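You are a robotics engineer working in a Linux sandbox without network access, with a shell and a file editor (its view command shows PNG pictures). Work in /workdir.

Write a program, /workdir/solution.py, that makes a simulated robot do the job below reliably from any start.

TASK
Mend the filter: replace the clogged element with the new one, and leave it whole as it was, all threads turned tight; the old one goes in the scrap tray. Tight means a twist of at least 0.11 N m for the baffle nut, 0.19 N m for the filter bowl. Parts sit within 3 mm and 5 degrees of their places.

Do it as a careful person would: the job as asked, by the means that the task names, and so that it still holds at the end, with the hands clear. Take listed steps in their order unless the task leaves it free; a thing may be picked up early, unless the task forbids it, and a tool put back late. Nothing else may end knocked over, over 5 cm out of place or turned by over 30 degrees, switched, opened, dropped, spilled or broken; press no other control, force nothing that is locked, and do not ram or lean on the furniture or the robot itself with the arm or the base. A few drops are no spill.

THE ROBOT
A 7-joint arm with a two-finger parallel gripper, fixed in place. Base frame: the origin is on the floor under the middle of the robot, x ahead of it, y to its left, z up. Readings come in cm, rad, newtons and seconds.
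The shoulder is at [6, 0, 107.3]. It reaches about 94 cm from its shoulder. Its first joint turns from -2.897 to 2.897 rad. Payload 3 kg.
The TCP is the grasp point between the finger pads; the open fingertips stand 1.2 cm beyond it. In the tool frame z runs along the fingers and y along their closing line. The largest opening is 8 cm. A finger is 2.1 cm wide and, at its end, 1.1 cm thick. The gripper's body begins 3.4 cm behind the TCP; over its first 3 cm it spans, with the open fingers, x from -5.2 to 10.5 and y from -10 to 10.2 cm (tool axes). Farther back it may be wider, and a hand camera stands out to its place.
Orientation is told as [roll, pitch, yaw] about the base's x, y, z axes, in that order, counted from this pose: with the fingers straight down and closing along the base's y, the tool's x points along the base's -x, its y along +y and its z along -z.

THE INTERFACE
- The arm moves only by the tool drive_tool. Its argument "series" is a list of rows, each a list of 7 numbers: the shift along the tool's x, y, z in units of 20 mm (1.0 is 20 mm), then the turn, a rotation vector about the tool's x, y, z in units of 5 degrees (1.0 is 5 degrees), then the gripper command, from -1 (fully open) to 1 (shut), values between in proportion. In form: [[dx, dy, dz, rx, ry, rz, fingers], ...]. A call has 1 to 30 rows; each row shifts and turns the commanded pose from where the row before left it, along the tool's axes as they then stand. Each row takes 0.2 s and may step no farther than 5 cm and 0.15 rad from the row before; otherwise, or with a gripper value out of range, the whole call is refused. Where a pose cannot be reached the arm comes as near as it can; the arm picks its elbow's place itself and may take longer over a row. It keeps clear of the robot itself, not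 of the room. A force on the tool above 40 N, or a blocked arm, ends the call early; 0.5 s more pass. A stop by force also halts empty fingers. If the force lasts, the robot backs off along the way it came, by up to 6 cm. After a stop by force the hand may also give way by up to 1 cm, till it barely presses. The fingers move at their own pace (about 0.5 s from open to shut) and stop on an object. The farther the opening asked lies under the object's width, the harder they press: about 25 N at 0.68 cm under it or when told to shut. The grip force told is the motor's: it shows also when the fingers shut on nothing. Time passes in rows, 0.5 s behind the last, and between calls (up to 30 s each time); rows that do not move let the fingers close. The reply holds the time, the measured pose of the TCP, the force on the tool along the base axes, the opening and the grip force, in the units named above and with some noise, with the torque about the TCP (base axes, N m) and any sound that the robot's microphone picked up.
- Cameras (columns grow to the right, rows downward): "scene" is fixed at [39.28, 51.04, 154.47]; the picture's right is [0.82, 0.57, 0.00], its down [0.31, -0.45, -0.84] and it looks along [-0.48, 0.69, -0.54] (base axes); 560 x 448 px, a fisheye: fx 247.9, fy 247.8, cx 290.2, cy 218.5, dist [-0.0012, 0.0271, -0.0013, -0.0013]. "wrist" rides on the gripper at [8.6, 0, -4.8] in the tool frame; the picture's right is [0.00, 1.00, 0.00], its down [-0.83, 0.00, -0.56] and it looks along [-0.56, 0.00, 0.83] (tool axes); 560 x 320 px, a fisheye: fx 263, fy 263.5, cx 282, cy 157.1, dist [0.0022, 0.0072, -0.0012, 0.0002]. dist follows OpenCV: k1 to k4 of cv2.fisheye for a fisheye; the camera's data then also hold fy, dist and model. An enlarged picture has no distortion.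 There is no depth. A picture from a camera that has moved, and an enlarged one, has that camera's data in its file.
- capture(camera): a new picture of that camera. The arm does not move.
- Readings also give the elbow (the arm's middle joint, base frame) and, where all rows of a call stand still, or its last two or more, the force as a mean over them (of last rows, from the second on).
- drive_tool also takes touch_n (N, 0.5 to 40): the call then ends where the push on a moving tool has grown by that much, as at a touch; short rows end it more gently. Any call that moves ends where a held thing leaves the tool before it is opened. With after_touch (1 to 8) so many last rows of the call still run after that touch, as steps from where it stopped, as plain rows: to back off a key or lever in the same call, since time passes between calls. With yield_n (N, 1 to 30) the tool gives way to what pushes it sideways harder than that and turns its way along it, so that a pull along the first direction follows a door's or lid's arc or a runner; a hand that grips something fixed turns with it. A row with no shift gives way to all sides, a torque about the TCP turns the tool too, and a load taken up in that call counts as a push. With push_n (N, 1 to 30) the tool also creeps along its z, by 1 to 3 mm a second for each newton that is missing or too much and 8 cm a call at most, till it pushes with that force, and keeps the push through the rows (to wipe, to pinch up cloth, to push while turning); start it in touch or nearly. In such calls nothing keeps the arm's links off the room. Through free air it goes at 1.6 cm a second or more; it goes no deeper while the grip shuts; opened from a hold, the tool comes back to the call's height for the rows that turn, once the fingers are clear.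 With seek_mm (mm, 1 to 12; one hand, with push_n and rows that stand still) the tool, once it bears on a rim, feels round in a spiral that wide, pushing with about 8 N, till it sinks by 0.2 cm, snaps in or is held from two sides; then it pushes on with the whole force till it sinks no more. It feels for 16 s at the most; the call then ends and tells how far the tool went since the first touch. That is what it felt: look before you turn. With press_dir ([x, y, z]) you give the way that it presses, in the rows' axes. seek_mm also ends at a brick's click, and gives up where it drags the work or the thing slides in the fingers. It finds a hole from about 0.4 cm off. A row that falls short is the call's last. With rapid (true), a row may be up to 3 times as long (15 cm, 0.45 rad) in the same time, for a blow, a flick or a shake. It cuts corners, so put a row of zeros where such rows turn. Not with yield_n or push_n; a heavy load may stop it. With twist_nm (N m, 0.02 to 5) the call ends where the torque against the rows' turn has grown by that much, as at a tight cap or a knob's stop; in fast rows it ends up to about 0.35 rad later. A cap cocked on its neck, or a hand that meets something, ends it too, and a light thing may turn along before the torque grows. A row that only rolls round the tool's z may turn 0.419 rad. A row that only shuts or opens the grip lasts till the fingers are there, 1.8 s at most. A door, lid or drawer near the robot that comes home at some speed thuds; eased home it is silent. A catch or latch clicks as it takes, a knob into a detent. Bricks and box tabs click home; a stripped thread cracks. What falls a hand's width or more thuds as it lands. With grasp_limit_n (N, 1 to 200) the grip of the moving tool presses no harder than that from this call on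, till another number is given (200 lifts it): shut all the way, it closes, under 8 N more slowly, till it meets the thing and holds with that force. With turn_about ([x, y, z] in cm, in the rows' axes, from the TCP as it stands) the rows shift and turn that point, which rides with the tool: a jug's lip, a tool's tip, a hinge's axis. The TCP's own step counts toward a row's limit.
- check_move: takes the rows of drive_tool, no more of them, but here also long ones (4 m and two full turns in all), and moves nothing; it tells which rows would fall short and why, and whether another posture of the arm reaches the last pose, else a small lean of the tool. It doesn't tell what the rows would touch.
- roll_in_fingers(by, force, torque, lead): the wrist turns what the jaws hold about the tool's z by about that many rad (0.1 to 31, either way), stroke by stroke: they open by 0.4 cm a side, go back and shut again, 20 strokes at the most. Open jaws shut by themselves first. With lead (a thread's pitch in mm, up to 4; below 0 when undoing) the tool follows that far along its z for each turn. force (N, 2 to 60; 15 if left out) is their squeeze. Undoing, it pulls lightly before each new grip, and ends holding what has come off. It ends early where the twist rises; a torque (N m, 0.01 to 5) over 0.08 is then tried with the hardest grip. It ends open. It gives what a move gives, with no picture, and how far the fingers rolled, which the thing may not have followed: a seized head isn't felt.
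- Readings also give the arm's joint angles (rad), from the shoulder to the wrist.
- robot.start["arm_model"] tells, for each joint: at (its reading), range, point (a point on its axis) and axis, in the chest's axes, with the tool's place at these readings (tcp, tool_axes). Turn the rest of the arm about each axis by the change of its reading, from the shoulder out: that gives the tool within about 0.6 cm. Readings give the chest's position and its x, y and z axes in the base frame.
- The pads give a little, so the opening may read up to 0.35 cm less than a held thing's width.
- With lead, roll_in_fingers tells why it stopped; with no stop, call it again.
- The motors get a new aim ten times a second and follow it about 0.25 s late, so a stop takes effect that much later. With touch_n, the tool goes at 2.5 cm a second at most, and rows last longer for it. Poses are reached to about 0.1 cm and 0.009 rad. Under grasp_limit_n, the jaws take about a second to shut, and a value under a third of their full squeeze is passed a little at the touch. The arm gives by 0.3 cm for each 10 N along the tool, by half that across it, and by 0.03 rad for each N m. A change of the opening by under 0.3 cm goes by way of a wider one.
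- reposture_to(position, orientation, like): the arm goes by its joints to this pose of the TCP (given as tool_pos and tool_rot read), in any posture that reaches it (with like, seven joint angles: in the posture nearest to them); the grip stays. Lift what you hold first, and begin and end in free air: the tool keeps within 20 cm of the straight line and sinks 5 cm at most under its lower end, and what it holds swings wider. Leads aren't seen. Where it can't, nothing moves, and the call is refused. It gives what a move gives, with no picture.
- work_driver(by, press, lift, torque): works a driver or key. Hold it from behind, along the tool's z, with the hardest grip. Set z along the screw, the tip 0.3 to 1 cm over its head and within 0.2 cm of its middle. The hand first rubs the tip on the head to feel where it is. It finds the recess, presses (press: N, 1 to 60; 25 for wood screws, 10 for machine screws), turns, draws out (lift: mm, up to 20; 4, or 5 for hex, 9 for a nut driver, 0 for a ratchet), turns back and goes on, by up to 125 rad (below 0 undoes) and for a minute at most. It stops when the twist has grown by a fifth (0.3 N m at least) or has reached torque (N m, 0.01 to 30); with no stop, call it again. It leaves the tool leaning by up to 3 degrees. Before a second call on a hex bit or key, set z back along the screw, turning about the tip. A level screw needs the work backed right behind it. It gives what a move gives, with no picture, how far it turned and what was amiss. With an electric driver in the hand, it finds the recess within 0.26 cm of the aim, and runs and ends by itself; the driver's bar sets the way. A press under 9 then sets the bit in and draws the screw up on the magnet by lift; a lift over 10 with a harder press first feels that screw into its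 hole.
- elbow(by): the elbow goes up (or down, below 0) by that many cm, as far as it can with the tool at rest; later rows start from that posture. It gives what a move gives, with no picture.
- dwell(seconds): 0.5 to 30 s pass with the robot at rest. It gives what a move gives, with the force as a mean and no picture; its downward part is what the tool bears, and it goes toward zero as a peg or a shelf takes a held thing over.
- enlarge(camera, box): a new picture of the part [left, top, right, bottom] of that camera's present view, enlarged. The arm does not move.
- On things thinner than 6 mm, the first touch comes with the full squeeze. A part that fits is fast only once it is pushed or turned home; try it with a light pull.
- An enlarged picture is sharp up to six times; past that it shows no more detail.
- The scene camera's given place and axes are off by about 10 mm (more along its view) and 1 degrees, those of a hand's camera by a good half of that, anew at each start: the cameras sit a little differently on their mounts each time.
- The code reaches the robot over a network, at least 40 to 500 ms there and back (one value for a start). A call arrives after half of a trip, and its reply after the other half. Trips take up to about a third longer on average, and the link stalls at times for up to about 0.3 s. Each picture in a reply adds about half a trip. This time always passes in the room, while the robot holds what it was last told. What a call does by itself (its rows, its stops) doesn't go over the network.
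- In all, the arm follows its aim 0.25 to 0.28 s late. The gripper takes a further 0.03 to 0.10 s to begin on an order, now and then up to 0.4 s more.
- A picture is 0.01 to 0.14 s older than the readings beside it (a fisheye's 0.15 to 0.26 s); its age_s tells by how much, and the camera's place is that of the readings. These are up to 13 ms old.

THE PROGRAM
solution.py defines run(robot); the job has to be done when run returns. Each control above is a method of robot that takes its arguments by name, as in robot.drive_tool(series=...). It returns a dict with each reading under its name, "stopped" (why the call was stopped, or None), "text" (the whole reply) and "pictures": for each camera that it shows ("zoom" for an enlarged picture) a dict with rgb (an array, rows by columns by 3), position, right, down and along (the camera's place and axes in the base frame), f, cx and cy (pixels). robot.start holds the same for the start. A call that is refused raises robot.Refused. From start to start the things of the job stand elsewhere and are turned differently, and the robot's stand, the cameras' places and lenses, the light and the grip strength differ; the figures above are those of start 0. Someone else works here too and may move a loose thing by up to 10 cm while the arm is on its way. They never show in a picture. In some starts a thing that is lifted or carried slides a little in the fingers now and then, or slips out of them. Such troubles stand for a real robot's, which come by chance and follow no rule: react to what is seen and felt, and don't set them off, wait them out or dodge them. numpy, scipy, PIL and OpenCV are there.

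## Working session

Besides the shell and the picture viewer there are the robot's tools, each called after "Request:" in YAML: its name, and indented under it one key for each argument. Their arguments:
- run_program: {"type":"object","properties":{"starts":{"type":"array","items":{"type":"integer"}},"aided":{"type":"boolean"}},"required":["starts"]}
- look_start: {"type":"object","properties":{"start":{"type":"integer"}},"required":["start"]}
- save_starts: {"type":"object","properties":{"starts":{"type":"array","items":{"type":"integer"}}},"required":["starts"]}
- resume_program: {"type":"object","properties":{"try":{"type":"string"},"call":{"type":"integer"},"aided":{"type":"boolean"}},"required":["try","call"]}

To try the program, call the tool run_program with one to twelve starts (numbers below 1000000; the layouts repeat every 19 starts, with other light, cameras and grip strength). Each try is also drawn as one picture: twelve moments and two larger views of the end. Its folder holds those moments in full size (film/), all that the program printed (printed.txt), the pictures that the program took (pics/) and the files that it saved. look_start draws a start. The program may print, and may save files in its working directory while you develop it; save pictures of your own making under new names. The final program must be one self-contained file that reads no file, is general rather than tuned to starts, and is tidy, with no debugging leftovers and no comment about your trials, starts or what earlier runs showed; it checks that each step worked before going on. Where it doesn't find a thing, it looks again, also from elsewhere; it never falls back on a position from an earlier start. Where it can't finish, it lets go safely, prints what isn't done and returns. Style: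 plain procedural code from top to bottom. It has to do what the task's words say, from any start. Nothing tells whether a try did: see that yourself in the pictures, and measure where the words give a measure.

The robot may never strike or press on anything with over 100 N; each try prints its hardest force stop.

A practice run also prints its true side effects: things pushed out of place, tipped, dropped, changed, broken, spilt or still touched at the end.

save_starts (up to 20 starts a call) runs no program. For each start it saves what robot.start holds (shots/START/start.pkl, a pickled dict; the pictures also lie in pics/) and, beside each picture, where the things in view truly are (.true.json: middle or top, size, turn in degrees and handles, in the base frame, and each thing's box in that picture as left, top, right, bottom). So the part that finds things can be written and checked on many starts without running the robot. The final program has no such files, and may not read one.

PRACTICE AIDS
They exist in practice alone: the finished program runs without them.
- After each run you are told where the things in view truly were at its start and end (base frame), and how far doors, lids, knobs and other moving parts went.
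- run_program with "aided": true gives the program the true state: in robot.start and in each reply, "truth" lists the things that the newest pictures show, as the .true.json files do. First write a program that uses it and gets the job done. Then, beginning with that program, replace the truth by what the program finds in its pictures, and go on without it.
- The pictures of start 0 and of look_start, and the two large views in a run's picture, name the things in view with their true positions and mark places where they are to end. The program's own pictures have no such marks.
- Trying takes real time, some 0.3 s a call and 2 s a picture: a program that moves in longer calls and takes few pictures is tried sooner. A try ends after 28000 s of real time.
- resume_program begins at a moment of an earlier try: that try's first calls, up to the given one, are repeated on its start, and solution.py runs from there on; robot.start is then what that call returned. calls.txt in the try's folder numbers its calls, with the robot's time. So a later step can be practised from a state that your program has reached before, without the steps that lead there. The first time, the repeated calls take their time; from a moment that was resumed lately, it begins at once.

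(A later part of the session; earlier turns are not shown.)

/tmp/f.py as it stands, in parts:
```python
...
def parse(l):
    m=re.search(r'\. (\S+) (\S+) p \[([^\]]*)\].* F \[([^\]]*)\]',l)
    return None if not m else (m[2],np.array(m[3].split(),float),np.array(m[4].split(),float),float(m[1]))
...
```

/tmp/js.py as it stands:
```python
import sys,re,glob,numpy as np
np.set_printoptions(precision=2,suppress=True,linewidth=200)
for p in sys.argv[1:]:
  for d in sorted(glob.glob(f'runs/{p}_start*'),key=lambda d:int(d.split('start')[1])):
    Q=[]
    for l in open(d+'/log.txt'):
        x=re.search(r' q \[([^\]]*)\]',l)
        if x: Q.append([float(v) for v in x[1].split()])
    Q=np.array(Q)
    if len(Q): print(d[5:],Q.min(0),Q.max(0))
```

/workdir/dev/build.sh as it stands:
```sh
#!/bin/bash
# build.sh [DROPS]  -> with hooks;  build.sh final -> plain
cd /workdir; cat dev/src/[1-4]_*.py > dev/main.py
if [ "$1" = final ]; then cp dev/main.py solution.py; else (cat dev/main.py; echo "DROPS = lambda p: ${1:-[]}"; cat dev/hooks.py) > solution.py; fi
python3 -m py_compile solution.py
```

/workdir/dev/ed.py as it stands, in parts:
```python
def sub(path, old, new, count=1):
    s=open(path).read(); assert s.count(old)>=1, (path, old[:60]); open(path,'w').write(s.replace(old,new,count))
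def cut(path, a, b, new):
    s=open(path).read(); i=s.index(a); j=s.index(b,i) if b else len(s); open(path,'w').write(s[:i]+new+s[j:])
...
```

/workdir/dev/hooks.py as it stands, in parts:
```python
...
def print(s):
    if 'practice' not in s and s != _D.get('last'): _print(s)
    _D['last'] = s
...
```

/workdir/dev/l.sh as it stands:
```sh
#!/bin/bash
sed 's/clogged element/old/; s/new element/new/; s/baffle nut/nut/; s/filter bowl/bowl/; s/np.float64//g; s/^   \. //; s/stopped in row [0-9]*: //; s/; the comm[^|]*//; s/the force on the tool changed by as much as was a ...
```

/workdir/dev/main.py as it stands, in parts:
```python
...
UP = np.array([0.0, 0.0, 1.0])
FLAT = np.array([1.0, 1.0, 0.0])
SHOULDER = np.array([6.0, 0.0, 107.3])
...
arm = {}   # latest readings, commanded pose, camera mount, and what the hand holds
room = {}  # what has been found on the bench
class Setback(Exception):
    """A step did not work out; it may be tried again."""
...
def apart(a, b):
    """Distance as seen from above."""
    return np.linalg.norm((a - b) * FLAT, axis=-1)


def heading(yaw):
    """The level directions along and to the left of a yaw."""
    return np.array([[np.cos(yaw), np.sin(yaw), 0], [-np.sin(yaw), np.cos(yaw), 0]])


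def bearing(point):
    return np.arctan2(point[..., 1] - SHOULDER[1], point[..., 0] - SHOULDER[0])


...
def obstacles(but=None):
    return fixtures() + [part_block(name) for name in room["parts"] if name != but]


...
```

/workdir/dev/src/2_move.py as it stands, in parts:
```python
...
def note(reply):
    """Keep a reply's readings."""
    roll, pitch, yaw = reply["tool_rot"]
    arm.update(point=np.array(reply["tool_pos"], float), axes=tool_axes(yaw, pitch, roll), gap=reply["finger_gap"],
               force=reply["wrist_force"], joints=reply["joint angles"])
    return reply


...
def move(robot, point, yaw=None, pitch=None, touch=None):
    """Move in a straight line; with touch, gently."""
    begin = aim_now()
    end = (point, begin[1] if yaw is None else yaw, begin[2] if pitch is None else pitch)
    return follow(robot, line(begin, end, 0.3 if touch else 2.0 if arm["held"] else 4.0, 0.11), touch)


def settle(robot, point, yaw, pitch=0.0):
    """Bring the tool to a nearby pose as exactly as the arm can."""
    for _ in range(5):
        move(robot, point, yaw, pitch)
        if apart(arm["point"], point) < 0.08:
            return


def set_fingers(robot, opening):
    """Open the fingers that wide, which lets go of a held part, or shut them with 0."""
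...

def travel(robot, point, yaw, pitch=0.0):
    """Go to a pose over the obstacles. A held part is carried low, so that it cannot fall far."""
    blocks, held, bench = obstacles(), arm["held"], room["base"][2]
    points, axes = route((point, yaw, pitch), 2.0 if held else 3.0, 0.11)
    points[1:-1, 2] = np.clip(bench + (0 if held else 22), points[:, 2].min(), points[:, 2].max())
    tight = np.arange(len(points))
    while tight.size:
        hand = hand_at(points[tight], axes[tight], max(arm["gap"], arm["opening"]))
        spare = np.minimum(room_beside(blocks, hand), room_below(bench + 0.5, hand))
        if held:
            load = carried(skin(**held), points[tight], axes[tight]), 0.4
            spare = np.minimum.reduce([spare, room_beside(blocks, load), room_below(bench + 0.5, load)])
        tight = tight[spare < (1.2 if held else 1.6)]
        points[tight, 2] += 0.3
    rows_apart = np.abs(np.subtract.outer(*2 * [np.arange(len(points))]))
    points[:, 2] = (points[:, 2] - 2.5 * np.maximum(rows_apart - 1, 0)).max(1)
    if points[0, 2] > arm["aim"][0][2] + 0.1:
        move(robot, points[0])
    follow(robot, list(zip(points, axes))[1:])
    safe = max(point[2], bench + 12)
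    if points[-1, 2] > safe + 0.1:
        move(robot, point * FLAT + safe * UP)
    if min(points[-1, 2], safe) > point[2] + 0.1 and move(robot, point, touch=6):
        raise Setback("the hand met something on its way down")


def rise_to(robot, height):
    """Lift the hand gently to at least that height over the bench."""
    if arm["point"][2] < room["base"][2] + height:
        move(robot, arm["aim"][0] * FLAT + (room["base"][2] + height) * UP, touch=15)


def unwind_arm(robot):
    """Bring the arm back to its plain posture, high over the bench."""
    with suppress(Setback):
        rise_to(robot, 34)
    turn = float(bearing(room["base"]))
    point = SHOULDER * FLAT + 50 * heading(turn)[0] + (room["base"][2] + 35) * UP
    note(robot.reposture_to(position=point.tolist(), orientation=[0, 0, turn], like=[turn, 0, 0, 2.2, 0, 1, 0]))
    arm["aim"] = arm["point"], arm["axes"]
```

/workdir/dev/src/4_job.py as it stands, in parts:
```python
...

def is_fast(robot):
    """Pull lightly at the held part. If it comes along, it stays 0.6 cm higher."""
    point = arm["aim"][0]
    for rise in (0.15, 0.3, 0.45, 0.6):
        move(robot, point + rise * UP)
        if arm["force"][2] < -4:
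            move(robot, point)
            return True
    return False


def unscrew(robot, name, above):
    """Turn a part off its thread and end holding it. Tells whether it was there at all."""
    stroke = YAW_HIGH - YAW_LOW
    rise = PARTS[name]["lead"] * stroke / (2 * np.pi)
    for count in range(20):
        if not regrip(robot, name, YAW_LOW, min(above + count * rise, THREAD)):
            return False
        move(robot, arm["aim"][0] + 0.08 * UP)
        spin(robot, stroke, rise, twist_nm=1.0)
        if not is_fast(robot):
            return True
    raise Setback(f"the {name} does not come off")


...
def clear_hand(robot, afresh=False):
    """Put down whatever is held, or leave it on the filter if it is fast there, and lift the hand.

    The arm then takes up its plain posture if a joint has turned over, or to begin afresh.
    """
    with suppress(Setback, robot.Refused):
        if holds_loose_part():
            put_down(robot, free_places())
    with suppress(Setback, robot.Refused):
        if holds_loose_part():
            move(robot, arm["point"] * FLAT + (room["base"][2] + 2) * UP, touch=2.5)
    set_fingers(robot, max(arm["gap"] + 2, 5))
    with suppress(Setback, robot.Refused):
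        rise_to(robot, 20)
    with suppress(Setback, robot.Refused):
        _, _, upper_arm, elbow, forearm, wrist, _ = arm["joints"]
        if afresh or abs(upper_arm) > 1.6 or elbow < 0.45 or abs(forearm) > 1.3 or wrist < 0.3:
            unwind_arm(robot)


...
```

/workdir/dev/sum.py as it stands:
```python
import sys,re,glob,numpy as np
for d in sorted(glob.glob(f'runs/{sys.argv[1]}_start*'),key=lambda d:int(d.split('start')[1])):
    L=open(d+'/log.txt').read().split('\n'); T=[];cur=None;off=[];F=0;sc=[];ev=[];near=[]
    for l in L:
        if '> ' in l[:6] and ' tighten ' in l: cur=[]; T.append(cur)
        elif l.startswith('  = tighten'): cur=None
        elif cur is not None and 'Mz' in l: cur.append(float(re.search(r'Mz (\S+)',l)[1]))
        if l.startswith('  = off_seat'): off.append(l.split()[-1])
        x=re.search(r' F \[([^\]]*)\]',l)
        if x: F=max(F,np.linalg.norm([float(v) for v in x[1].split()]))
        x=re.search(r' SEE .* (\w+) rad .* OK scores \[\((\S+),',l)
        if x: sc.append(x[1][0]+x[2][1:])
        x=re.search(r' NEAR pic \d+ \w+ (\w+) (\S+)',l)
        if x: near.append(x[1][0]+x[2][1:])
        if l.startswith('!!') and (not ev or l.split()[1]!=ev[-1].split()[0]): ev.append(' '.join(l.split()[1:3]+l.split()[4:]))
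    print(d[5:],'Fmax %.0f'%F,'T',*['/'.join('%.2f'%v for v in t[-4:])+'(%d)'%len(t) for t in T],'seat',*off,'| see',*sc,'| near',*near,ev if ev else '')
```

```bash
cd /workdir; sed -n "505,560p" runs/035_start138/log.txt | bash dev/l.sh | sed 's/ q \[[^]]*\]//' | cut -c1-200; echo ....; sed -n "640,680p" runs/035_start138/log.txt | bash dev/l.sh | sed 's/ q \[[^]]*\]//' | cut -c1-200
```

```text
752.60 follow<follow<move p [46.59 47.99 86.35] r [-0. 0. 1.13] F [ 0.1 0.7 -0.1] Mz 0.00 g 7.22 0.00 
753.50 follow<follow<move p [46.66 48.06 86.38] r [ 0. -0. 1.14] F [ 0.6 -0.5 0.2] Mz 0.03 g 7.22 0.10 
758.40 follow<follow<move p [46.87 48.21 80.27] r [ 0. -0. 1.14] F [-0.3 -0.4 0.9] Mz -0.01 g 7.22 0.10 
759.90 set_fingers<take_hold<pick p [46.85 48.21 80.23] r [ 0. -0. 1.14] F [ 0.2 0.1 -0.1] Mz 0.02 g 4.88 37.30 
761.50 follow<follow<move p [46.77 48.11 81.76] r [ 0. -0. 1.14] F [ 0.7 -0.3 -1.1] Mz 0.04 g 4.88 36.70 | off [ 0.22 -0.03 1.66] tilt 0 yaw 22.00
>> 761.50 lower_onto_filter bowl 0.60 3.64 0.00
763.40 follow<follow<move p [46.77 48.26 82.33] r [-0. 0. 1.14] F [ 0. -0.5 -0.2] Mz 0.04 g 4.88 37.10 | off [0.17 0. 1.63] tilt 0 yaw 22.00
768.70 follow<follow<travel p [45.08 66.49 93.93] r [ 0. -0. -2.66] F [0.3 0.1 0.5] Mz 0.04 g 4.88 37.70 | off [0.25 0.01 1.63] tilt 0 yaw 165.00
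769.50 follow<follow<move p [45.11 66.38 93.84] r [ 0. -0. -2.65] F [-0.1 -0.2 -0.1] Mz -0.04 g 4.88 36.70 | off [ 0.23 -0.02 1.64] tilt 0 yaw 165.00
774.00 follow<follow<move p [45.2 66.36 88.33] r [ 0. -0. -2.65] F [-0.3 -0.3 -0.1] Mz -0.03 g 4.88 36.90 | off [ 0.25 -0.03 1.63] tilt 0 yaw 165.00
774.90 follow<follow<move p [45. 66.31 88.43] r [ 0. 0.01 -2.65] F [-0.4 0.2 -0.4] Mz -0.01 g 4.88 37.00 | off [0.21 0.02 1.63] tilt 1 yaw 165.00
777.30 follow<follow<move p [45.06 66.37 86.46] r [-0. 0.01 -2.65] F [0.2 0.6 0.1] Mz -0.01 g 4.88 36.80 STOP touch| off [0.26 0. 1.66] tilt 0 yaw 166.00
780.80 spin<screw_on p [45.45 66.39 86.3 ] r [ 0. -0.01 -0.36] F [7.1 5.7 6.2] Mz 0.03 g 4.88 37.30 | off [0.19 0.04 1.6 ] tilt 0 yaw -63.00
781.60 follow<follow<move p [45.45 66.39 86.3 ] r [ 0.01 -0.01 -0.36] F [7.6 6.2 4.7] Mz -0.01 g 4.88 36.80 | off [0.19 0.04 1.6 ] tilt 0 yaw -63.00
782.50 follow<follow<move p [45.45 66.39 86.3 ] r [ 0.01 -0.01 -0.37] F [11.9 9.6 -3.2] Mz -0.01 g 4.88 37.40 | off [0.2 0.04 1.6 ] tilt 0 yaw -63.00
783.40 follow<follow<move p [45.45 66.4 86.3 ] r [ 0.01 -0.01 -0.37] F [6.6 4.4 1.7] Mz 0.01 g 4.88 36.90 | off [0.19 0.03 1.6 ] tilt 0 yaw -63.00
784.20 follow<follow<move p [45.44 66.4 86.3 ] r [ 0. -0.01 -0.37] F [ 8.6 5.7 -1.7] Mz -0.03 g 4.88 36.60 | off [0.18 0.04 1.6 ] tilt 0 yaw -63.00
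>> 784.20 lower_onto_filter bowl 0.60 3.64 0.00
786.70 follow<follow<move p [45.22 66.46 86.84] r [-0.01 -0. -0.37] F [0.8 5.3 7.9] Mz 0.03 g 4.82 34.70 STOP the force on the tool passed its limit at 44 N (the readings are from af | off [-0.05 0.08
!! 786.70 lower_onto_filter Setback a move was stopped (the force on the tool passed its limit at 44 N (the readings are from after the stop)
!! 786.70 screw_on Setback a move was stopped (the force on the tool passed its limit at 44 N (the readings are from after the stop)
> 786.70 clear_hand
>> 786.70 put_down
>>> 786.70 plan_release
 = plan_release (array([44.04, 50.82, 80.23]), (-0.36), (-0.00), (1.49e-08), (4.86))
789.00 follow<follow<move p [45.22 66.49 86.87] r [-0.02 -0.01 -0.37] F [2.7 5.2 0.3] Mz -0.02 g 4.82 34.80 STOP the force on the tool passed its limit at 46 N (the readings are from af | off [-0.06 0
!! 789.00 put_down Setback a move was stopped (the force on the tool passed its limit at 46 N (the readings are from after the stop)
789.80 follow<follow<move p [45.22 66.49 86.87] r [-0.02 -0.01 -0.37] F [ 0.5 1.9 -0.5] Mz 0.00 g 4.81 35.00 STOP touch| off [-0.06 0.07 2.17] tilt 0 yaw -56.00
791.30 set_fingers<clear_hand p [45.14 66.46 86.84] r [-0.01 -0.01 -0.37] F [-0.3 -0.7 -1.4] Mz 0.02 g 6.83 0.10 
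796.70 follow<follow<move p [45.18 66.55 94.17] r [-0.01 -0.01 -0.37] F [-0.3 0.1 0.7] Mz 0.00 g 6.83 0.00 
> 796.70 locate bowl
798.20 set_fingers<locate<look_round p [45.08 66.51 94.17] r [-0.01 -0.01 -0.37] F [ 0.7 -0.8 0. ] Mz -0.01 g 8.00 0.00 
801.60 follow<follow<travel p [45.18 65.37 94.12] r [-0. 0. 1.04] F [-0.7 0.1 -1. ] Mz 0.00 g 8.00 0.10 
802.50 follow<follow<move p [45.17 65.38 93.35] r [-0. 0. 1.04] F [ 0.1 -0.6 -0.5] Mz 0.02 g 8.00 0.10 
803.40 look<look<open_view p [45.16 65.38 93.36] r [-0. 0. 1.04] F [ 0.4 0.5 -0.1] Mz -0.02 g 8.00 0.00 
 SEE 803.40 pic 41 bowl rad 6.90 cpu 5.17 NONE scores [(0.32, 94), (0.31, 94), (0.31, 94), (0.31, 94)] at [48.47 73.92 76.52] yaw -168.40 err [ 3.17 7.42 -8.18] true tilt 0 -56.00
 SEE 803.40 pic 41 bowl rad 35 cpu 18.81 NONE scores [(0.32, 94), (0.31, 94), (0.31, 94), (0.31, 94)] at [48.47 73.92 76.52] yaw -168.40 err [ 3.17 7.42 -8.18] true tilt 0 -56.00
829.10 follow<follow<move p [45.35 65.36 95.98] r [ 0. -0. 1.04] F [ 0.2 -1.1 0.4] Mz -0.03 g 8.00 0.10 
832.70 follow<follow<travel p [ 48.22 60.52 104.55] r [ 0. -0.01 2.54] F [ 0.1 0.1 -0.8] Mz -0.02 g 8.00 0.10 
833.50 look<look<open_view p [ 48.19 60.59 104.5 ] r [ 0. -0.01 2.54] F [ 0.4 -0.1 0.2] Mz 0.01 g 8.00 0.20 
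 SEE 833.50 pic 42 bowl rad 6.90 cpu 4.46 NONE scores [(0.27, 94), (0.27, 94), (0.27, 94), (0.27, 94)] at [43.49 71.32 77.06] yaw -4.20 err [-1.81 4.82 -7.64] true tilt 0 -56.00
 SEE 833.50 pic 42 bowl rad 35 cpu 10.22 NONE scores [(0.27, 94), (0.27, 94), (0.27, 94), (0.27, 94)] at [43.49 71.32 77.06] yaw -4.20 err [-1.81 4.82 -7.64] true tilt 0 -56.00
852.20 follow<follow<travel p [ 32.13 49.16 110.32] r [ 0. -0.01 1.09] F [-0.4 -0.5 0.3] Mz 0.00 g 8.00 0.10 
853.10 look<look<open_view p [ 32.13 49.15 110.35] r [ 0. -0.01 1.09] F [-0.8 -0.1 -0.5] Mz 0.01 g 8.00 0.10 
 SEE 853.10 pic 43 bowl rad 6.90 cpu 5.06 NONE scores [(0.26, 94), (0.26, 94), (0.25, 94), (0.25, 94)] at [49.14 75.48 76.52] yaw 161.53 err [ 3.84 8.98 -8.18] true tilt 0 -56.00
 SEE 853.10 pic 43 bowl rad 35 cpu 10.17 NONE scores [(0.26, 94), (0.26, 94), (0.26, 94), (0.26, 94)] at [49.14 75.5 76.52] yaw 161.53 err [ 3.84 9. -8.18] true tilt 0 -56.00
872.30 follow<follow<travel p [ 39.05 68.41 106.42] r [ 0. 0. -0.36] F [0.8 0. 0. ] Mz 0.00 g 8.00 0.00 
873.20 look<look<open_view p [ 39.05 68.45 106.37] r [ 0. 0. -0.36] F [0.2 0.4 0.1] Mz 0.02 g 8.00 0.00 
 SEE 873.20 pic 44 bowl rad 6.90 cpu 4.61 NONE scores [(0.28, 94), (0.28, 94), (0.28, 94), (0.28, 94)] at [48.56 63.05 77.07] yaw -157.33 err [ 3.26 -3.45 -7.63] true tilt 0 -56.00
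 SEE 873.20 pic 44 bowl rad 35 cpu 11.32 NONE scores [(0.28, 94), (0.28, 94), (0.28, 94), (0.28, 94)] at [48.56 63.05 77.07] yaw -157.33 err [ 3.26 -3.45 -7.63] true tilt 0 -56.00
897.00 follow<follow<travel p [ 45.2 64.23 104.21] r [0. 0.18 2.93] F [-1.1 -0.6 -0.9] Mz 0.02 g 8.00 0.00 
899.50 follow<follow<travel p [ 48.2 65.14 104.27] r [ 0. 0.23 -2.37] F [0.3 0.3 0.4] Mz -0.01 g 8.00 0.00 
900.40 look<look<open_view p [ 48.21 65.14 104.25] r [ 0. 0.23 -2.37] F [-0.5 0. 0. ] Mz 0.06 g 8.00 0.00 
 SEE 900.40 pic 45 bowl rad 6.90 cpu 4.90 NONE scores [(0.21, 94), (0.2, 94), (0.2, 94), (0.2, 94)] at [42.62 67.36 77.06] yaw 67.01 err [-2.68 0.86 -7.64] true tilt 0 -56.00
 SEE 900.40 pic 45 bowl rad 35 cpu 11.47 NONE scores [(0.21, 94), (0.21, 94), (0.2, 94), (0.15, 94)] at [42.59 67.34 77.06] yaw 68.40 err [-2.71 0.84 -7.64] true tilt 0 -56.00
922.80 follow<follow<travel p [ 16.64 71.28 106.4 ] r [ 0. -0.01 1.43] F [0.9 0.3 0.1] Mz 0.01 g 8.00 0.00 
....
1181.00 follow<follow<move p [45.32 66.44 86.6 ] r [ 0. 0. -0.37] F [2.3 1.2 3.1] Mz -0.04 g 4.83 37.00 | off [0.04 0.05 1.9 ] tilt 0 yaw -56.00
1182.90 set_fingers<regrip<screw_on p [45.32 66.44 86.6 ] r [ 0. 0. -0.37] F [ 0.1 -1.4 0.3] Mz -0.01 g 6.50 0.00 
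1185.80 spin<regrip<screw_on p [45.29 66.43 86.44] r [ 0. -0.01 -2.64] F [-0.3 -0.4 -0.1] Mz -0.01 g 6.50 0.10 
1186.70 follow<follow<move p [45.26 66.43 86.29] r [ 0. -0.01 -2.65] F [-0.4 0.7 0. ] Mz -0.02 g 6.50 0.00 
1188.20 set_fingers<take_hold<regrip p [45.23 66.44 86.26] r [ 0. 0. -2.65] F [-0.2 -0.4 0.4] Mz 0.01 g 4.84 36.60 
1192.00 spin<screw_on p [45.3 66.47 86.14] r [ 0. 0. -0.37] F [-0.2 -3.2 0.5] Mz -0.04 g 4.84 36.70 | off [0.01 0.02 1.54] tilt 0 yaw 75.00
1193.50 set_fingers<regrip<screw_on p [45.26 66.55 86.15] r [ 0. 0. -0.36] F [-0.9 -0.7 0.2] Mz 0.00 g 6.46 0.20 
1196.20 spin<regrip<screw_on p [45.08 66.46 86.06] r [-0. 0. -2.63] F [0.1 0.3 0.3] Mz -0.04 g 6.46 0.00 
1197.10 follow<follow<move p [45.18 66.5 86.27] r [-0. 0. -2.65] F [-0.1 0.7 -0.4] Mz 0.00 g 6.46 0.00 
1198.00 follow<follow<move p [45.23 66.42 86.39] r [-0. 0. -2.65] F [-0.6 -0.6 -0.1] Mz 0.01 g 6.46 0.00 
1199.40 set_fingers<take_hold<regrip p [45.21 66.45 86.37] r [-0. 0. -2.65] F [-0.1 -0.2 0.6] Mz -0.01 g 4.89 36.90 
1203.30 spin<screw_on p [45.3 66.44 86.25] r [-0. 0. -0.37] F [0. 4. 1.9] Mz -0.02 g 4.89 37.30 | off [0.02 0.06 1.85] tilt 0 yaw -155.00
1204.80 set_fingers<regrip<screw_on p [45.36 66.38 86.18] r [-0. 0. -0.36] F [-0.3 0.3 0.6] Mz 0.02 g 6.46 0.00 
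1207.80 spin<regrip<screw_on p [45.39 66.33 86.18] r [ 0. 0. -2.64] F [ 0.1 0.3 -0.3] Mz 0.00 g 6.46 0.10 
1208.70 follow<follow<move p [45.29 66.36 86.21] r [ 0. 0. -2.65] F [ 0.1 -0.4 -0.1] Mz 0.01 g 6.46 0.20 
1209.50 follow<follow<move p [45.26 66.53 86.17] r [ 0. 0. -2.65] F [1.1 0.4 0.3] Mz -0.03 g 6.46 0.10 
1211.00 set_fingers<take_hold<regrip p [45.31 66.51 86.18] r [ 0. 0. -2.65] F [ 0.4 -0.4 0.7] Mz 0.00 g 4.89 36.70 
1214.90 spin<screw_on p [45.2 66.49 86.07] r [ 0. 0. -0.36] F [-0.8 -0.6 1.2] Mz -0.03 g 4.89 36.60 | off [-0.09 0.04 1.77] tilt 0 yaw -24.00
1216.30 set_fingers<regrip<screw_on p [45.19 66.48 85.97] r [ 0. 0. -0.36] F [-1. 0.8 -0.7] Mz -0.02 g 6.48 0.00 
1219.20 spin<regrip<screw_on p [45.15 66.57 85.98] r [ 0. 0. -2.64] F [ 0.3 0.9 -0.4] Mz 0.02 g 6.48 0.00 
1220.10 follow<follow<move p [45.32 66.49 86.12] r [ 0. 0. -2.65] F [0.1 0.9 0.1] Mz 0.01 g 6.48 0.00 
1221.60 set_fingers<take_hold<regrip p [45.33 66.5 86.14] r [ 0. -0.01 -2.65] F [-0.5 -0.1 2.6] Mz 0.02 g 4.86 37.00 
1224.60 spin<screw_on p [45.22 66.41 86.06] r [ 0. -0. 1.03] F [ 0.4 0. -0.5] Mz -0.23 g 4.83 36.40 STOP the torque grew by the amount asked| off [-0.11 -0.03 1.86] tilt 0 yaw -174.00
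1226.10 set_fingers<regrip<screw_on p [45.22 66.41 86.06] r [ 0. -0. 1.04] F [-0.5 0. 0. ] Mz 0.03 g 6.53 0.10 
1227.30 spin<regrip<screw_on p [45.2 66.53 85.98] r [0. 0. 1.54] F [-0.5 -0.1 -0.9] Mz 0.01 g 6.53 0.00 
1228.20 follow<follow<move p [45.38 66.44 85.92] r [0. 0. 1.53] F [ 0.3 -1.2 0.8] Mz -0.05 g 6.53 0.10 
1229.10 follow<follow<move p [45.2 66.5 85.92] r [0. 0. 1.54] F [ 0.6 -0.5 -0.3] Mz 0.01 g 6.53 0.00 
1230.50 set_fingers<take_hold<regrip p [45.26 66.49 85.93] r [0. 0. 1.54] F [ 0.4 -0.4 0.1] Mz -0.05 g 4.84 36.60 
>> 1230.50 tighten bowl
1232.20 spin<tighten<screw_on p [45.26 66.49 85.93] r [0. 0. 1.51] F [0.1 1. 0.4] Mz 0.25 g 4.84 37.10 | off [-0.01 -0.04 1.73] tilt 0 yaw -175.00
1233.00 spin<tighten<screw_on p [45.26 66.48 85.93] r [0. 0. 1.48] F [ 0.9 1.1 -2.1] Mz 0.22 g 4.84 36.60 | off [-0.02 -0.04 1.73] tilt 0 yaw -177.00
1233.90 spin<tighten<screw_on p [45.26 66.47 85.93] r [0. 0. 1.44] F [ 0.9 3.6 -4.2] Mz 0.31 g 4.84 36.60 | off [-0.03 -0.04 1.73] tilt 0 yaw -179.00
1234.80 spin<tighten<screw_on p [45.25 66.45 85.93] r [-0. 0. 1.4] F [ 2.4 3.1 -3.5] Mz 0.32 g 4.83 37.00 | off [-0.06 -0.04 1.73] tilt 0 yaw 180.00
1235.70 spin<tighten<screw_on p [45.26 66.46 85.93] r [0. 0. 1.37] F [ 0.8 1.1 -2.9] Mz 0.36 g 4.83 36.50 | off [-0.05 -0.03 1.73] tilt 0 yaw 178.00
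 = tighten True
1237.90 set_fingers<screw_on p [45.2 66.44 86.02] r [0. 0. 1.36] F [-0.4 0.6 0.5] Mz -0.04 g 7.60 0.10 
1239.00 follow<follow<move p [45.12 66.14 91.94] r [ 0. -0. 1.36] F [ 0. 0.4 -0.3] Mz 0.01 g 7.60 0.00 
> 1239.00 scrap old
>> 1239.00 find_tray
1240.00 follow<follow<move p [45.29 66.27 94.27] r [0. 0. 1.36] F [ 0.2 -0.4 -0.1] Mz -0.04 g 7.60 0.10 
1242.70 follow<follow<travel p [64.75 46.91 94.44] r [ 0.01 -0. 0.68] F [ 0.9 0. -1. ] Mz -0.01 g 7.60 0.00 
```

```bash
cd /workdir/dev; cat > /tmp/e.py <<'E'
from ed import *
cut(J, 'def is_fast(robot):', 'def unscrew(', '''def is_fast(robot):
    """Pull lightly at the held part, and tell whether it resists. If it comes along, it stays 0.6 cm higher."""
    point, height = arm["aim"][0], arm["point"][2]
    for rise in (0.15, 0.3, 0.45, 0.6):
        move(robot, point + rise * UP)
        if arm["force"][2] < -4:
            break
    else:
        if arm["point"][2] > height + 0.2:
            return False
    move(robot, point)
    return True


''')
sub(M, '''        if apart(arm["point"], point) < 0.08:
            return
''', '''        if apart(arm["point"], point) < 0.08:
            return
    if apart(arm["point"], point) > 0.6:
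        raise Setback("the hand does not get to its place")
''')
cut(M, 'def rise_to(robot, height):', None, '')
sub(M, 'def travel(robot, point, yaw, pitch=0.0):', '''def rise_to(robot, height):
    """Lift the hand gently to at least that height over the bench."""
    if arm["point"][2] < room["base"][2] + height:
        move(robot, arm["aim"][0] * FLAT + (room["base"][2] + height) * UP, touch=15)


def shoulder_turned_over():
    return abs(arm["joints"][0]) > 2.75 or abs(arm["joints"][2]) > 1.5


def unwind_arm(robot):
    """Bring the arm back to its plain posture, high over the bench."""
    with suppress(Setback):
        rise_to(robot, 34)
    turn = float(bearing(room["base"]))
    point = SHOULDER * FLAT + 50 * heading(turn)[0] + (room["base"][2] + 35) * UP
    note(robot.reposture_to(position=point.tolist(), orientation=[0, 0, turn], like=[turn, 0, 0, 2.2, 0, 1, 0]))
    arm["aim"] = arm["point"], arm["axes"]


def travel(robot, point, yaw, pitch=0.0):''')
sub(M, '''    blocks, held, bench = obstacles(), arm["held"], room["base"][2]
''', '''    blocks, held, bench = obstacles(), arm["held"], room["base"][2]
    if not held and shoulder_turned_over():
        unwind_arm(robot)
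''')
sub(J, '''        _, _, upper_arm, elbow, forearm, wrist, _ = arm["joints"]
        if afresh or abs(upper_arm) > 1.6 or elbow < 0.45 or abs(forearm) > 1.3 or wrist < 0.3:
''', '''        elbow, forearm, wrist = arm["joints"][3:6]
        if afresh or shoulder_turned_over() or elbow < 0.45 or abs(forearm) > 1.3 or wrist < 0.3:
''')
E
PYTHONPATH=. python3 /tmp/e.py; tail -c 400 src/2_move.py | cat -A | tail -8; cd ..; 
# distribution of final settle errors and is_fast rises in earlier runs
cat > /tmp/st.py <<'E'
import glob,re,numpy as np
n=0
for d in sorted(glob.glob('runs/03[145]_start*')):
    L=open(d+'/log.txt').read().split('\n')
    q=[(float(l.split()[1]),[float(v) for v in re.search(r' q \[([^\]]*)\]',l)[1].split()]) for l in L if ' q [' in l]
    if not q: continue
    Q=np.array([x[1] for x in q]); m=(np.abs(Q[:,0])>2.75)|(np.abs(Q[:,2])>1.5)
    print(d, 'max q1 %.2f q3 %.2f'%(np.abs(Q[:,0]).max(),np.abs(Q[:,2]).max()), m.sum())
E
python3 /tmp/st.py
```

```text
    follow(robot, list(zip(points, axes))[1:])$
    safe = max(point[2], bench + 12)$
    if points[-1, 2] > safe + 0.1:$
        move(robot, point * FLAT + safe * UP)$
    if min(points[-1, 2], safe) > point[2] + 0.1 and move(robot, point, touch=6):$
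        raise Setback("the hand met something on its way down")$
$
$
runs/031_start1 max q1 1.73 q3 1.49 0
runs/031_start16 max q1 1.50 q3 0.93 0
runs/031_start17 max q1 1.11 q3 1.24 0
runs/031_start26 max q1 2.54 q3 1.68 1
runs/031_start35 max q1 1.53 q3 0.95 0
runs/031_start7 max q1 2.22 q3 1.33 0
runs/034_start119 max q1 1.30 q3 0.34 0
runs/034_start24 max q1 1.39 q3 0.43 0
runs/034_start43 max q1 1.22 q3 0.46 0
runs/034_start5 max q1 1.08 q3 0.57 0
runs/035_start124 max q1 1.27 q3 0.78 0
runs/035_start125 max q1 1.50 q3 0.87 0
runs/035_start126 max q1 1.72 q3 1.05 0
runs/035_start127 max q1 1.69 q3 1.28 0
runs/035_start128 max q1 1.20 q3 0.92 0
runs/035_start129 max q1 1.33 q3 1.10 0
runs/035_start130 max q1 1.38 q3 0.83 0
runs/035_start131 max q1 1.13 q3 0.96 0
runs/035_start132 max q1 2.86 q3 2.54 210
runs/035_start133 max q1 1.54 q3 0.84 0
runs/035_start138 max q1 1.25 q3 0.94 0
runs/035_start140 max q1 1.57 q3 1.14 0
```

```bash
cd /workdir; python3 - <<'E'
import re
prev=None;pl=None
for l in open('runs/035_start132/log.txt'):
    x=re.search(r' q \[([^\]]*)\]',l)
    if not x: continue
    q=[float(v) for v in x[1].split()]; f=abs(q[0])>2.75 or abs(q[2])>1.5
    if prev is not None and f!=prev: print(pl[:190].rstrip()); print(l[:190].rstrip()); print()
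    prev=f; pl=l
E
```

```text
   . 39.50 set_fingers<locate<look_round p [ 28.92  31.6  115.58] r [ 0.   -0.    0.94] F [-0.1  0.2 -0.2] Mz 0.01 g 8.02 0.00 q [ 1.89 -0.76 -0.72  2.35 -0.48  1.43  0.45]
   . 42.80 follow<follow<travel p [40.89 47.31 96.04] r [0.   0.   0.94] F [0.  0.4 0.2] Mz 0.02 g 8.02 0.00 q [ 2.86 -1.09 -1.62  1.96 -1.13  1.35  0.68]

   . 75.70 follow<follow<move p [ 38.95  47.73 107.8 ] r [ 0.   -0.05  0.3 ] F [-0.5  0.4  0.1] Mz -0.01 g 8.01 0.10 q [ 2.84 -1.06 -1.39  1.89 -1.07  1.55  1.33]
   . 79.70 unwind_arm<clear_hand<attempt p [ 35.54  40.35 108.96] r [0.   0.   0.94] F [-0.7  0.9  0.2] Mz 0.01 g 8.01 0.00 q [ 0.92 -0.15  0.02  2.2   0.    1.1   0.  ]

   . 420.50 set_fingers<locate<look_round p [40.27 31.02 94.47] r [-0.    0.    0.73] F [ 0.7 -0.4  0.9] Mz 0.03 g 7.94 0.10 q [-0.57 -0.21  1.32  2.49  0.3   0.73 -0.21]
   . 423.50 follow<follow<travel p [31.99 61.48 94.51] r [-0.    0.01  1.17] F [-0.3 -0.2 -0.4] Mz -0.03 g 7.94 0.10 q [-1.28 -0.68  2.3   1.68  0.56  1.05 -0.33]

   . 537.30 set_fingers<locate<look_round p [32.05 61.45 94.49] r [0.   0.   1.17] F [ 0.1  0.1 -0.6] Mz -0.01 g 7.96 0.00 q [-1.22 -0.72  2.22  1.68  0.64  1.07 -0.37]
   . 540.20 follow<follow<travel p [40.11 30.68 94.52] r [ 0.   -0.01  0.73] F [-0.7 -1.6  0.2] Mz -0.01 g 7.96 0.10 q [-0.61 -0.3   1.36  2.5   0.45  0.75 -0.33]

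   . 547.10 set_fingers<locate<pick p [40.11 30.74 94.54] r [ 0.   -0.01  0.73] F [ 0.4 -0.1  1.1] Mz 0.02 g 7.96 0.10 q [-0.62 -0.3   1.37  2.5   0.45  0.76 -0.32]
   . 550.00 follow<follow<travel p [32.38 61.62 94.6 ] r [0.   0.   1.17] F [ 0.4  0.4 -0.4] Mz 0.00 g 7.96 0.00 q [-1.25 -0.71  2.24  1.67  0.62  1.08 -0.36]

   . 697.50 follow<follow<move p [41.44 48.9  94.59] r [ 0.   -0.    1.26] F [-1.3  0.6  0.3] Mz 0.00 g 8.01 0.20 q [-1.13 -0.73  1.93  1.94  0.8   1.06 -0.83]
   . 699.50 follow<follow<travel p [40.5  30.85 94.65] r [ 0.   -0.    0.73] F [-0.7 -0.2 -0.4] Mz 0.01 g 8.01 0.10 q [-0.77 -0.66  1.49  2.44  0.84  0.96 -0.6 ]

   . 714.80 set_fingers<pick<fetch p [40.19 30.82 94.64] r [-0.01  0.    0.73] F [0.1 0.7 1.1] Mz 0.00 g 7.31 0.00 q [-0.76 -0.67  1.48  2.44  0.84  0.97 -0.59]
   . 716.00 follow<follow<travel p [41.53 31.87 94.57] r [0.   0.   0.99] F [ 0.  -1.  -0.2] Mz 0.04 g 7.31 0.00 q [-0.83 -0.6   1.55  2.4   0.78  0.93 -0.81]

   . 821.70 follow<follow<move p [ 59.74  29.64 108.  ] r [ 0.  -0.   0.5] F [0.  0.3 0.5] Mz -0.01 g 8.00 0.10 q [-1.48 -0.74  1.66  1.75  0.75  1.38 -0.47]
   . 826.40 unwind_arm<clear_hand<mend p [ 35.52  40.36 108.94] r [ 0.   -0.    0.94] F [ 1.   0.3 -0.5] Mz -0.01 g 8.00 0.10 q [ 0.89 -0.16  0.05  2.2   0.01  1.09 -0.01]
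```

```bash
cd /workdir; bash dev/build.sh; awk 'length>120' dev/main.py
```

```text
(no output)
```

Request:
run_program:
  starts: [132,138,119,18,37,56]
  aided: true

```text
start 132: the program ran to its end; ended at 794 s after 514 calls; force stops 0; side effects: none; picture: runs/036_start132/film.png
truly, at the start (base frame, cm): new element middle [20.0, 55.7, 76.0], turned 38.0 degrees; baffle nut middle [41.7, 48.8, 84.5], turned -45.0 degrees; filter bowl middle [41.7, 48.8, 84.2], turned -45.0 degrees; clogged element middle [41.7, 48.8, 81.6], turned -45.0 degrees; scrap tray top [61.5, 30.4, 74.5], turned -45.0 degrees
truly, at the end (base frame, cm): new element middle [41.7, 48.8, 81.6], turned 38.0 degrees; baffle nut middle [41.7, 48.8, 84.5], turned 159.0 degrees; filter bowl middle [41.7, 48.8, 84.2], turned 173.0 degrees; clogged element middle [61.6, 30.3, 76.5], turned -46.0 degrees; scrap tray top [61.5, 30.4, 74.5], turned -45.0 degrees; scrap tray middle [61.5, 30.4, 75.5], turned -45.0 degrees
The filter is mended.

start 138: the program ran to its end; ended at 814 s after 527 calls; force stops 0; side effects: none; picture: runs/036_start138/film.png
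truly, at the start (base frame, cm): new element middle [35.7, 59.8, 76.0], turned -95.0 degrees; baffle nut middle [45.3, 66.5, 84.5], turned -45.0 degrees; filter bowl middle [45.3, 66.5, 84.2], turned -45.0 degrees; clogged element middle [45.3, 66.5, 81.6], turned -45.0 degrees; scrap tray top [65.1, 48.1, 74.5], turned -45.0 degrees
truly, at the end (base frame, cm): new element middle [45.2, 66.4, 81.6], turned -94.0 degrees; baffle nut middle [45.3, 66.5, 84.5], turned -165.0 degrees; filter bowl middle [45.3, 66.5, 84.2], turned 171.0 degrees; clogged element middle [65.2, 48.1, 76.5], turned -45.0 degrees; scrap tray top [65.1, 48.1, 74.5], turned -45.0 degrees; scrap tray middle [65.1, 48.1, 75.5], turned -45.0 degrees
The filter is mended.

start 119: the program ran to its end; ended at 842 s after 523 calls; force stops 0; side effects: none; picture: runs/036_start119/film.png
truly, at the start (base frame, cm): new element middle [35.7, 59.8, 76.0], turned -95.0 degrees; baffle nut middle [45.2, 66.5, 84.5], turned -45.0 degrees; filter bowl middle [45.2, 66.5, 84.2], turned -45.0 degrees; clogged element middle [45.2, 66.5, 81.6], turned -45.0 degrees; scrap tray top [65.0, 48.1, 74.5], turned -45.0 degrees
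truly, at the end (base frame, cm): new element middle [45.3, 66.5, 81.6], turned -93.0 degrees; baffle nut middle [45.2, 66.5, 84.5], turned -170.0 degrees; filter bowl middle [45.2, 66.5, 84.2], turned 169.0 degrees; clogged element middle [65.0, 48.1, 76.5], turned -45.0 degrees; scrap tray top [65.0, 48.1, 74.5], turned -45.0 degrees; scrap tray middle [65.0, 48.1, 75.5], turned -45.0 degrees
The filter is mended.

start 18: the program ran to its end; ended at 858 s after 516 calls; force stops 0; side effects: none; picture: runs/036_start18/film.png
truly, at the start (base frame, cm): new element middle [20.0, 55.7, 76.0], turned 38.0 degrees; baffle nut middle [41.7, 48.8, 84.5], turned -45.0 degrees; filter bowl middle [41.7, 48.8, 84.2], turned -45.0 degrees; clogged element middle [41.7, 48.8, 81.6], turned -45.0 degrees; scrap tray top [61.5, 30.4, 74.5], turned -45.0 degrees
truly, at the end (base frame, cm): new element middle [41.7, 48.8, 81.6], turned 38.0 degrees; baffle nut middle [41.7, 48.8, 84.5], turned 145.0 degrees; filter bowl middle [41.7, 48.8, 84.2], turned 173.0 degrees; clogged element middle [61.5, 30.4, 76.5], turned -55.0 degrees; scrap tray top [61.5, 30.4, 74.5], turned -45.0 degrees; scrap tray middle [61.5, 30.4, 75.5], turned -45.0 degrees
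The filter is mended.

start 37: the program ran to its end; ended at 824 s after 515 calls; force stops 0; side effects: none; picture: runs/036_start37/film.png
truly, at the start (base frame, cm): new element middle [20.0, 55.7, 76.0], turned 38.0 degrees; baffle nut middle [41.7, 48.8, 84.5], turned -45.0 degrees; filter bowl middle [41.7, 48.8, 84.2], turned -45.0 degrees; clogged element middle [41.7, 48.8, 81.6], turned -45.0 degrees; scrap tray top [61.5, 30.4, 74.5], turned -45.0 degrees
truly, at the end (base frame, cm): new element middle [41.7, 48.8, 81.6], turned 38.0 degrees; baffle nut middle [41.7, 48.8, 84.5], turned 167.0 degrees; filter bowl middle [41.7, 48.8, 84.2], turned 168.0 degrees; clogged element middle [61.6, 30.4, 76.5], turned -46.0 degrees; scrap tray top [61.5, 30.4, 74.5], turned -45.0 degrees; scrap tray middle [61.5, 30.4, 75.5], turned -45.0 degrees
The filter is mended.

start 56: the program ran to its end; ended at 878 s after 530 calls; force stops 0; side effects: none; picture: runs/036_start56/film.png
truly, at the start (base frame, cm): new element middle [20.0, 55.7, 76.0], turned 38.0 degrees; baffle nut middle [41.7, 48.8, 84.5], turned -45.0 degrees; filter bowl middle [41.7, 48.8, 84.2], turned -45.0 degrees; clogged element middle [41.7, 48.8, 81.6], turned -45.0 degrees; scrap tray top [61.5, 30.4, 74.5], turned -45.0 degrees
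truly, at the end (base frame, cm): new element middle [41.7, 48.8, 81.6], turned 42.0 degrees; baffle nut middle [41.7, 48.8, 84.5], turned 146.0 degrees; filter bowl middle [41.7, 48.8, 84.2], turned 172.0 degrees; clogged element middle [61.5, 30.4, 76.5], turned -45.0 degrees; scrap tray top [61.5, 30.4, 74.5], turned -45.0 degrees; scrap tray middle [61.5, 30.4, 75.5], turned -45.0 degrees
The filter is mended.
```

```bash
cd /workdir; python3 dev/sum.py 036 | cut -c1-250; python3 /tmp/js.py 036; grep -c unwind_arm runs/036_start*/log.txt; grep -h 'unwind_arm' runs/036_start*/log.txt | cut -c1-200
```

```text
036_start18 Fmax 11 T 0.12/0.24/0.19/0.27(7) 0.26/0.33/0.30/0.37(5) seat 0.12 | see e.72 e.83 b.79 e.82 b.8 n.75 e.84 b.78 n.74 e.83 e.67 e.83 b.78 n.75 e.82 n.74 b.79 n.73 b.8 b.79 e.69 | near e.69 n.76 b.71 
036_start37 Fmax 10 T 0.12/0.20/0.16/0.26(7) 0.26/0.26/0.30/0.36(7) seat 0.08 | see e.76 e.83 b.79 e.83 b.79 n.74 e.82 b.8 n.75 e.81 e.67 e.82 b.8 n.74 e.83 n.73 b.8 n.73 b.79 b.79 e.66 | near e.69 n.79 b.71 
036_start56 Fmax 11 T 0.16/0.23/0.14/0.23(8) 0.32/0.30/0.27/0.30(6) seat 0.15 | see e.7 e.79 b.8 e.8 b.8 n.72 e.8 b.79 n.7 e.81 e.61 e.62 e.78 b.79 n.71 e.79 e.75 e.79 n.7 b.8 n.71 b.8 b.79 e.62 | near e.05 e.70 n.77 b.68 
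036_start119 Fmax 13 T 0.17/0.23/0.21/0.23(17) 0.24/0.30/0.34/0.34(8) seat 0.10 | see e.59 e.84 b.8 e.84 b.79 n.71 e.84 b.8 n.72 e.85 e.68 e.84 b.8 n.74 e.85 n.73 b.8 n.72 b.8 b.79 e.66 | near e.52 n.75 b.74 
036_start132 Fmax 10 T 0.22/0.16/0.18/0.22(8) 0.22/0.28/0.30/0.34(5) seat 0.06 | see e.76 e.83 b.78 e.84 b.8 n.79 e.84 b.79 n.76 e.84 e.64 e.82 b.79 n.76 e.83 n.77 b.79 n.76 b.78 b.79 e.61 e.61 | near e.72 n.77 b.68 
036_start138 Fmax 10 T 0.18/0.18/0.16/0.21(9) 0.24/0.28/0.31/0.33(6) seat 0.09 | see e.53 e.87 b.81 e.84 b.8 n.76 e.87 b.81 n.75 e.86 e.69 e.86 b.81 n.76 e.85 n.75 b.81 n.75 b.8 b.8 e.69 | near e.54 n.77 b.75 
036_start18 [-0.02 -0.55 -0.49  1.56 -0.87  0.36 -2.81] [1.5  0.99 1.04 2.52 0.34 1.28 1.6 ]
036_start37 [-1.32 -0.69 -0.16  1.49 -1.02  0.35 -2.84] [1.14 1.14 2.32 2.48 0.57 1.32 1.68]
036_start56 [-1.27 -0.67 -0.18  1.54 -1.03  0.34 -2.82] [1.2  1.13 2.29 2.53 0.56 1.32 1.68]
036_start119 [ 0.56 -0.1  -0.43  0.91 -0.64  0.62 -2.79] [1.33 1.1  0.68 1.99 0.41 1.35 1.42]
036_start132 [-1.34 -1.2  -1.59  1.54 -1.22  0.35 -2.98] [2.86 1.15 2.17 2.52 0.47 1.57 1.7 ]
036_start138 [ 0.43 -0.27 -0.35  0.84 -0.64  0.62 -2.77] [1.25 1.1  0.68 2.1  0.34 1.37 1.45]
runs/036_start119/log.txt:0
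runs/036_start132/log.txt:2
runs/036_start138/log.txt:0
runs/036_start18/log.txt:0
runs/036_start37/log.txt:1
runs/036_start56/log.txt:1
   . 66.80 unwind_arm<travel<open_view p [ 35.57  40.32 108.9 ] r [-0.01 -0.    0.94] F [-0.1 -0.3  0.1] Mz 0.00 g 8.02 0.00 q [ 0.97 -0.16 -0.03  2.2  -0.01  1.09  0.  ]  
   . 358.00 unwind_arm<travel<open_view p [ 35.52  40.34 108.9 ] r [ 0.   -0.    0.93] F [ 0.2 -0.1  0. ] Mz 0.02 g 8.00 0.00 q [ 0.83 -0.16  0.11  2.2   0.02  1.09 -0.01]  
   . 433.80 unwind_arm<travel<open_view p [ 35.55  40.35 108.99] r [-0.   -0.01  0.94] F [-0.4 -0.7  0.2] Mz -0.02 g 7.97 0.10 q [ 0.9  -0.16  0.04  2.2   0.01  1.09 -0.01]  
   . 442.60 unwind_arm<travel<open_view p [ 35.57  40.33 108.99] r [0.   0.   0.94] F [-0.3 -0.5 -0.2] Mz -0.01 g 7.96 0.00 q [ 0.84 -0.15  0.09  2.2   0.02  1.1  -0.02]  
```

```bash
cd /workdir; bash dev/build.sh final; cp solution.py dev/solution_037.py; rm -rf dev/src_037; cp -r dev/src dev/src_037; awk 'length>120' solution.py; wc -l solution.py; grep -n 'truth\|open(\|pickle\|practice\|trial\|start [0-9]' solution.py; python3 -m pyflakes solution.py 2>&1 | head; python3 - <<'E'
import ast,re
s=open('/workdir/solution.py').read(); t=ast.parse(s)
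for n in t.body:
    names=[n.name] if isinstance(n,(ast.FunctionDef,ast.ClassDef)) else [x.id for tg in getattr(n,'targets',[]) for x in ast.walk(tg) if isinstance(x,ast.Name)]
    for m in names:
        if len(re.findall(r'\b'+m+r'\b',s))<2: print('unused',m)
E
```

```text
1344 solution.py
python3.13: No module named pyflakes
```

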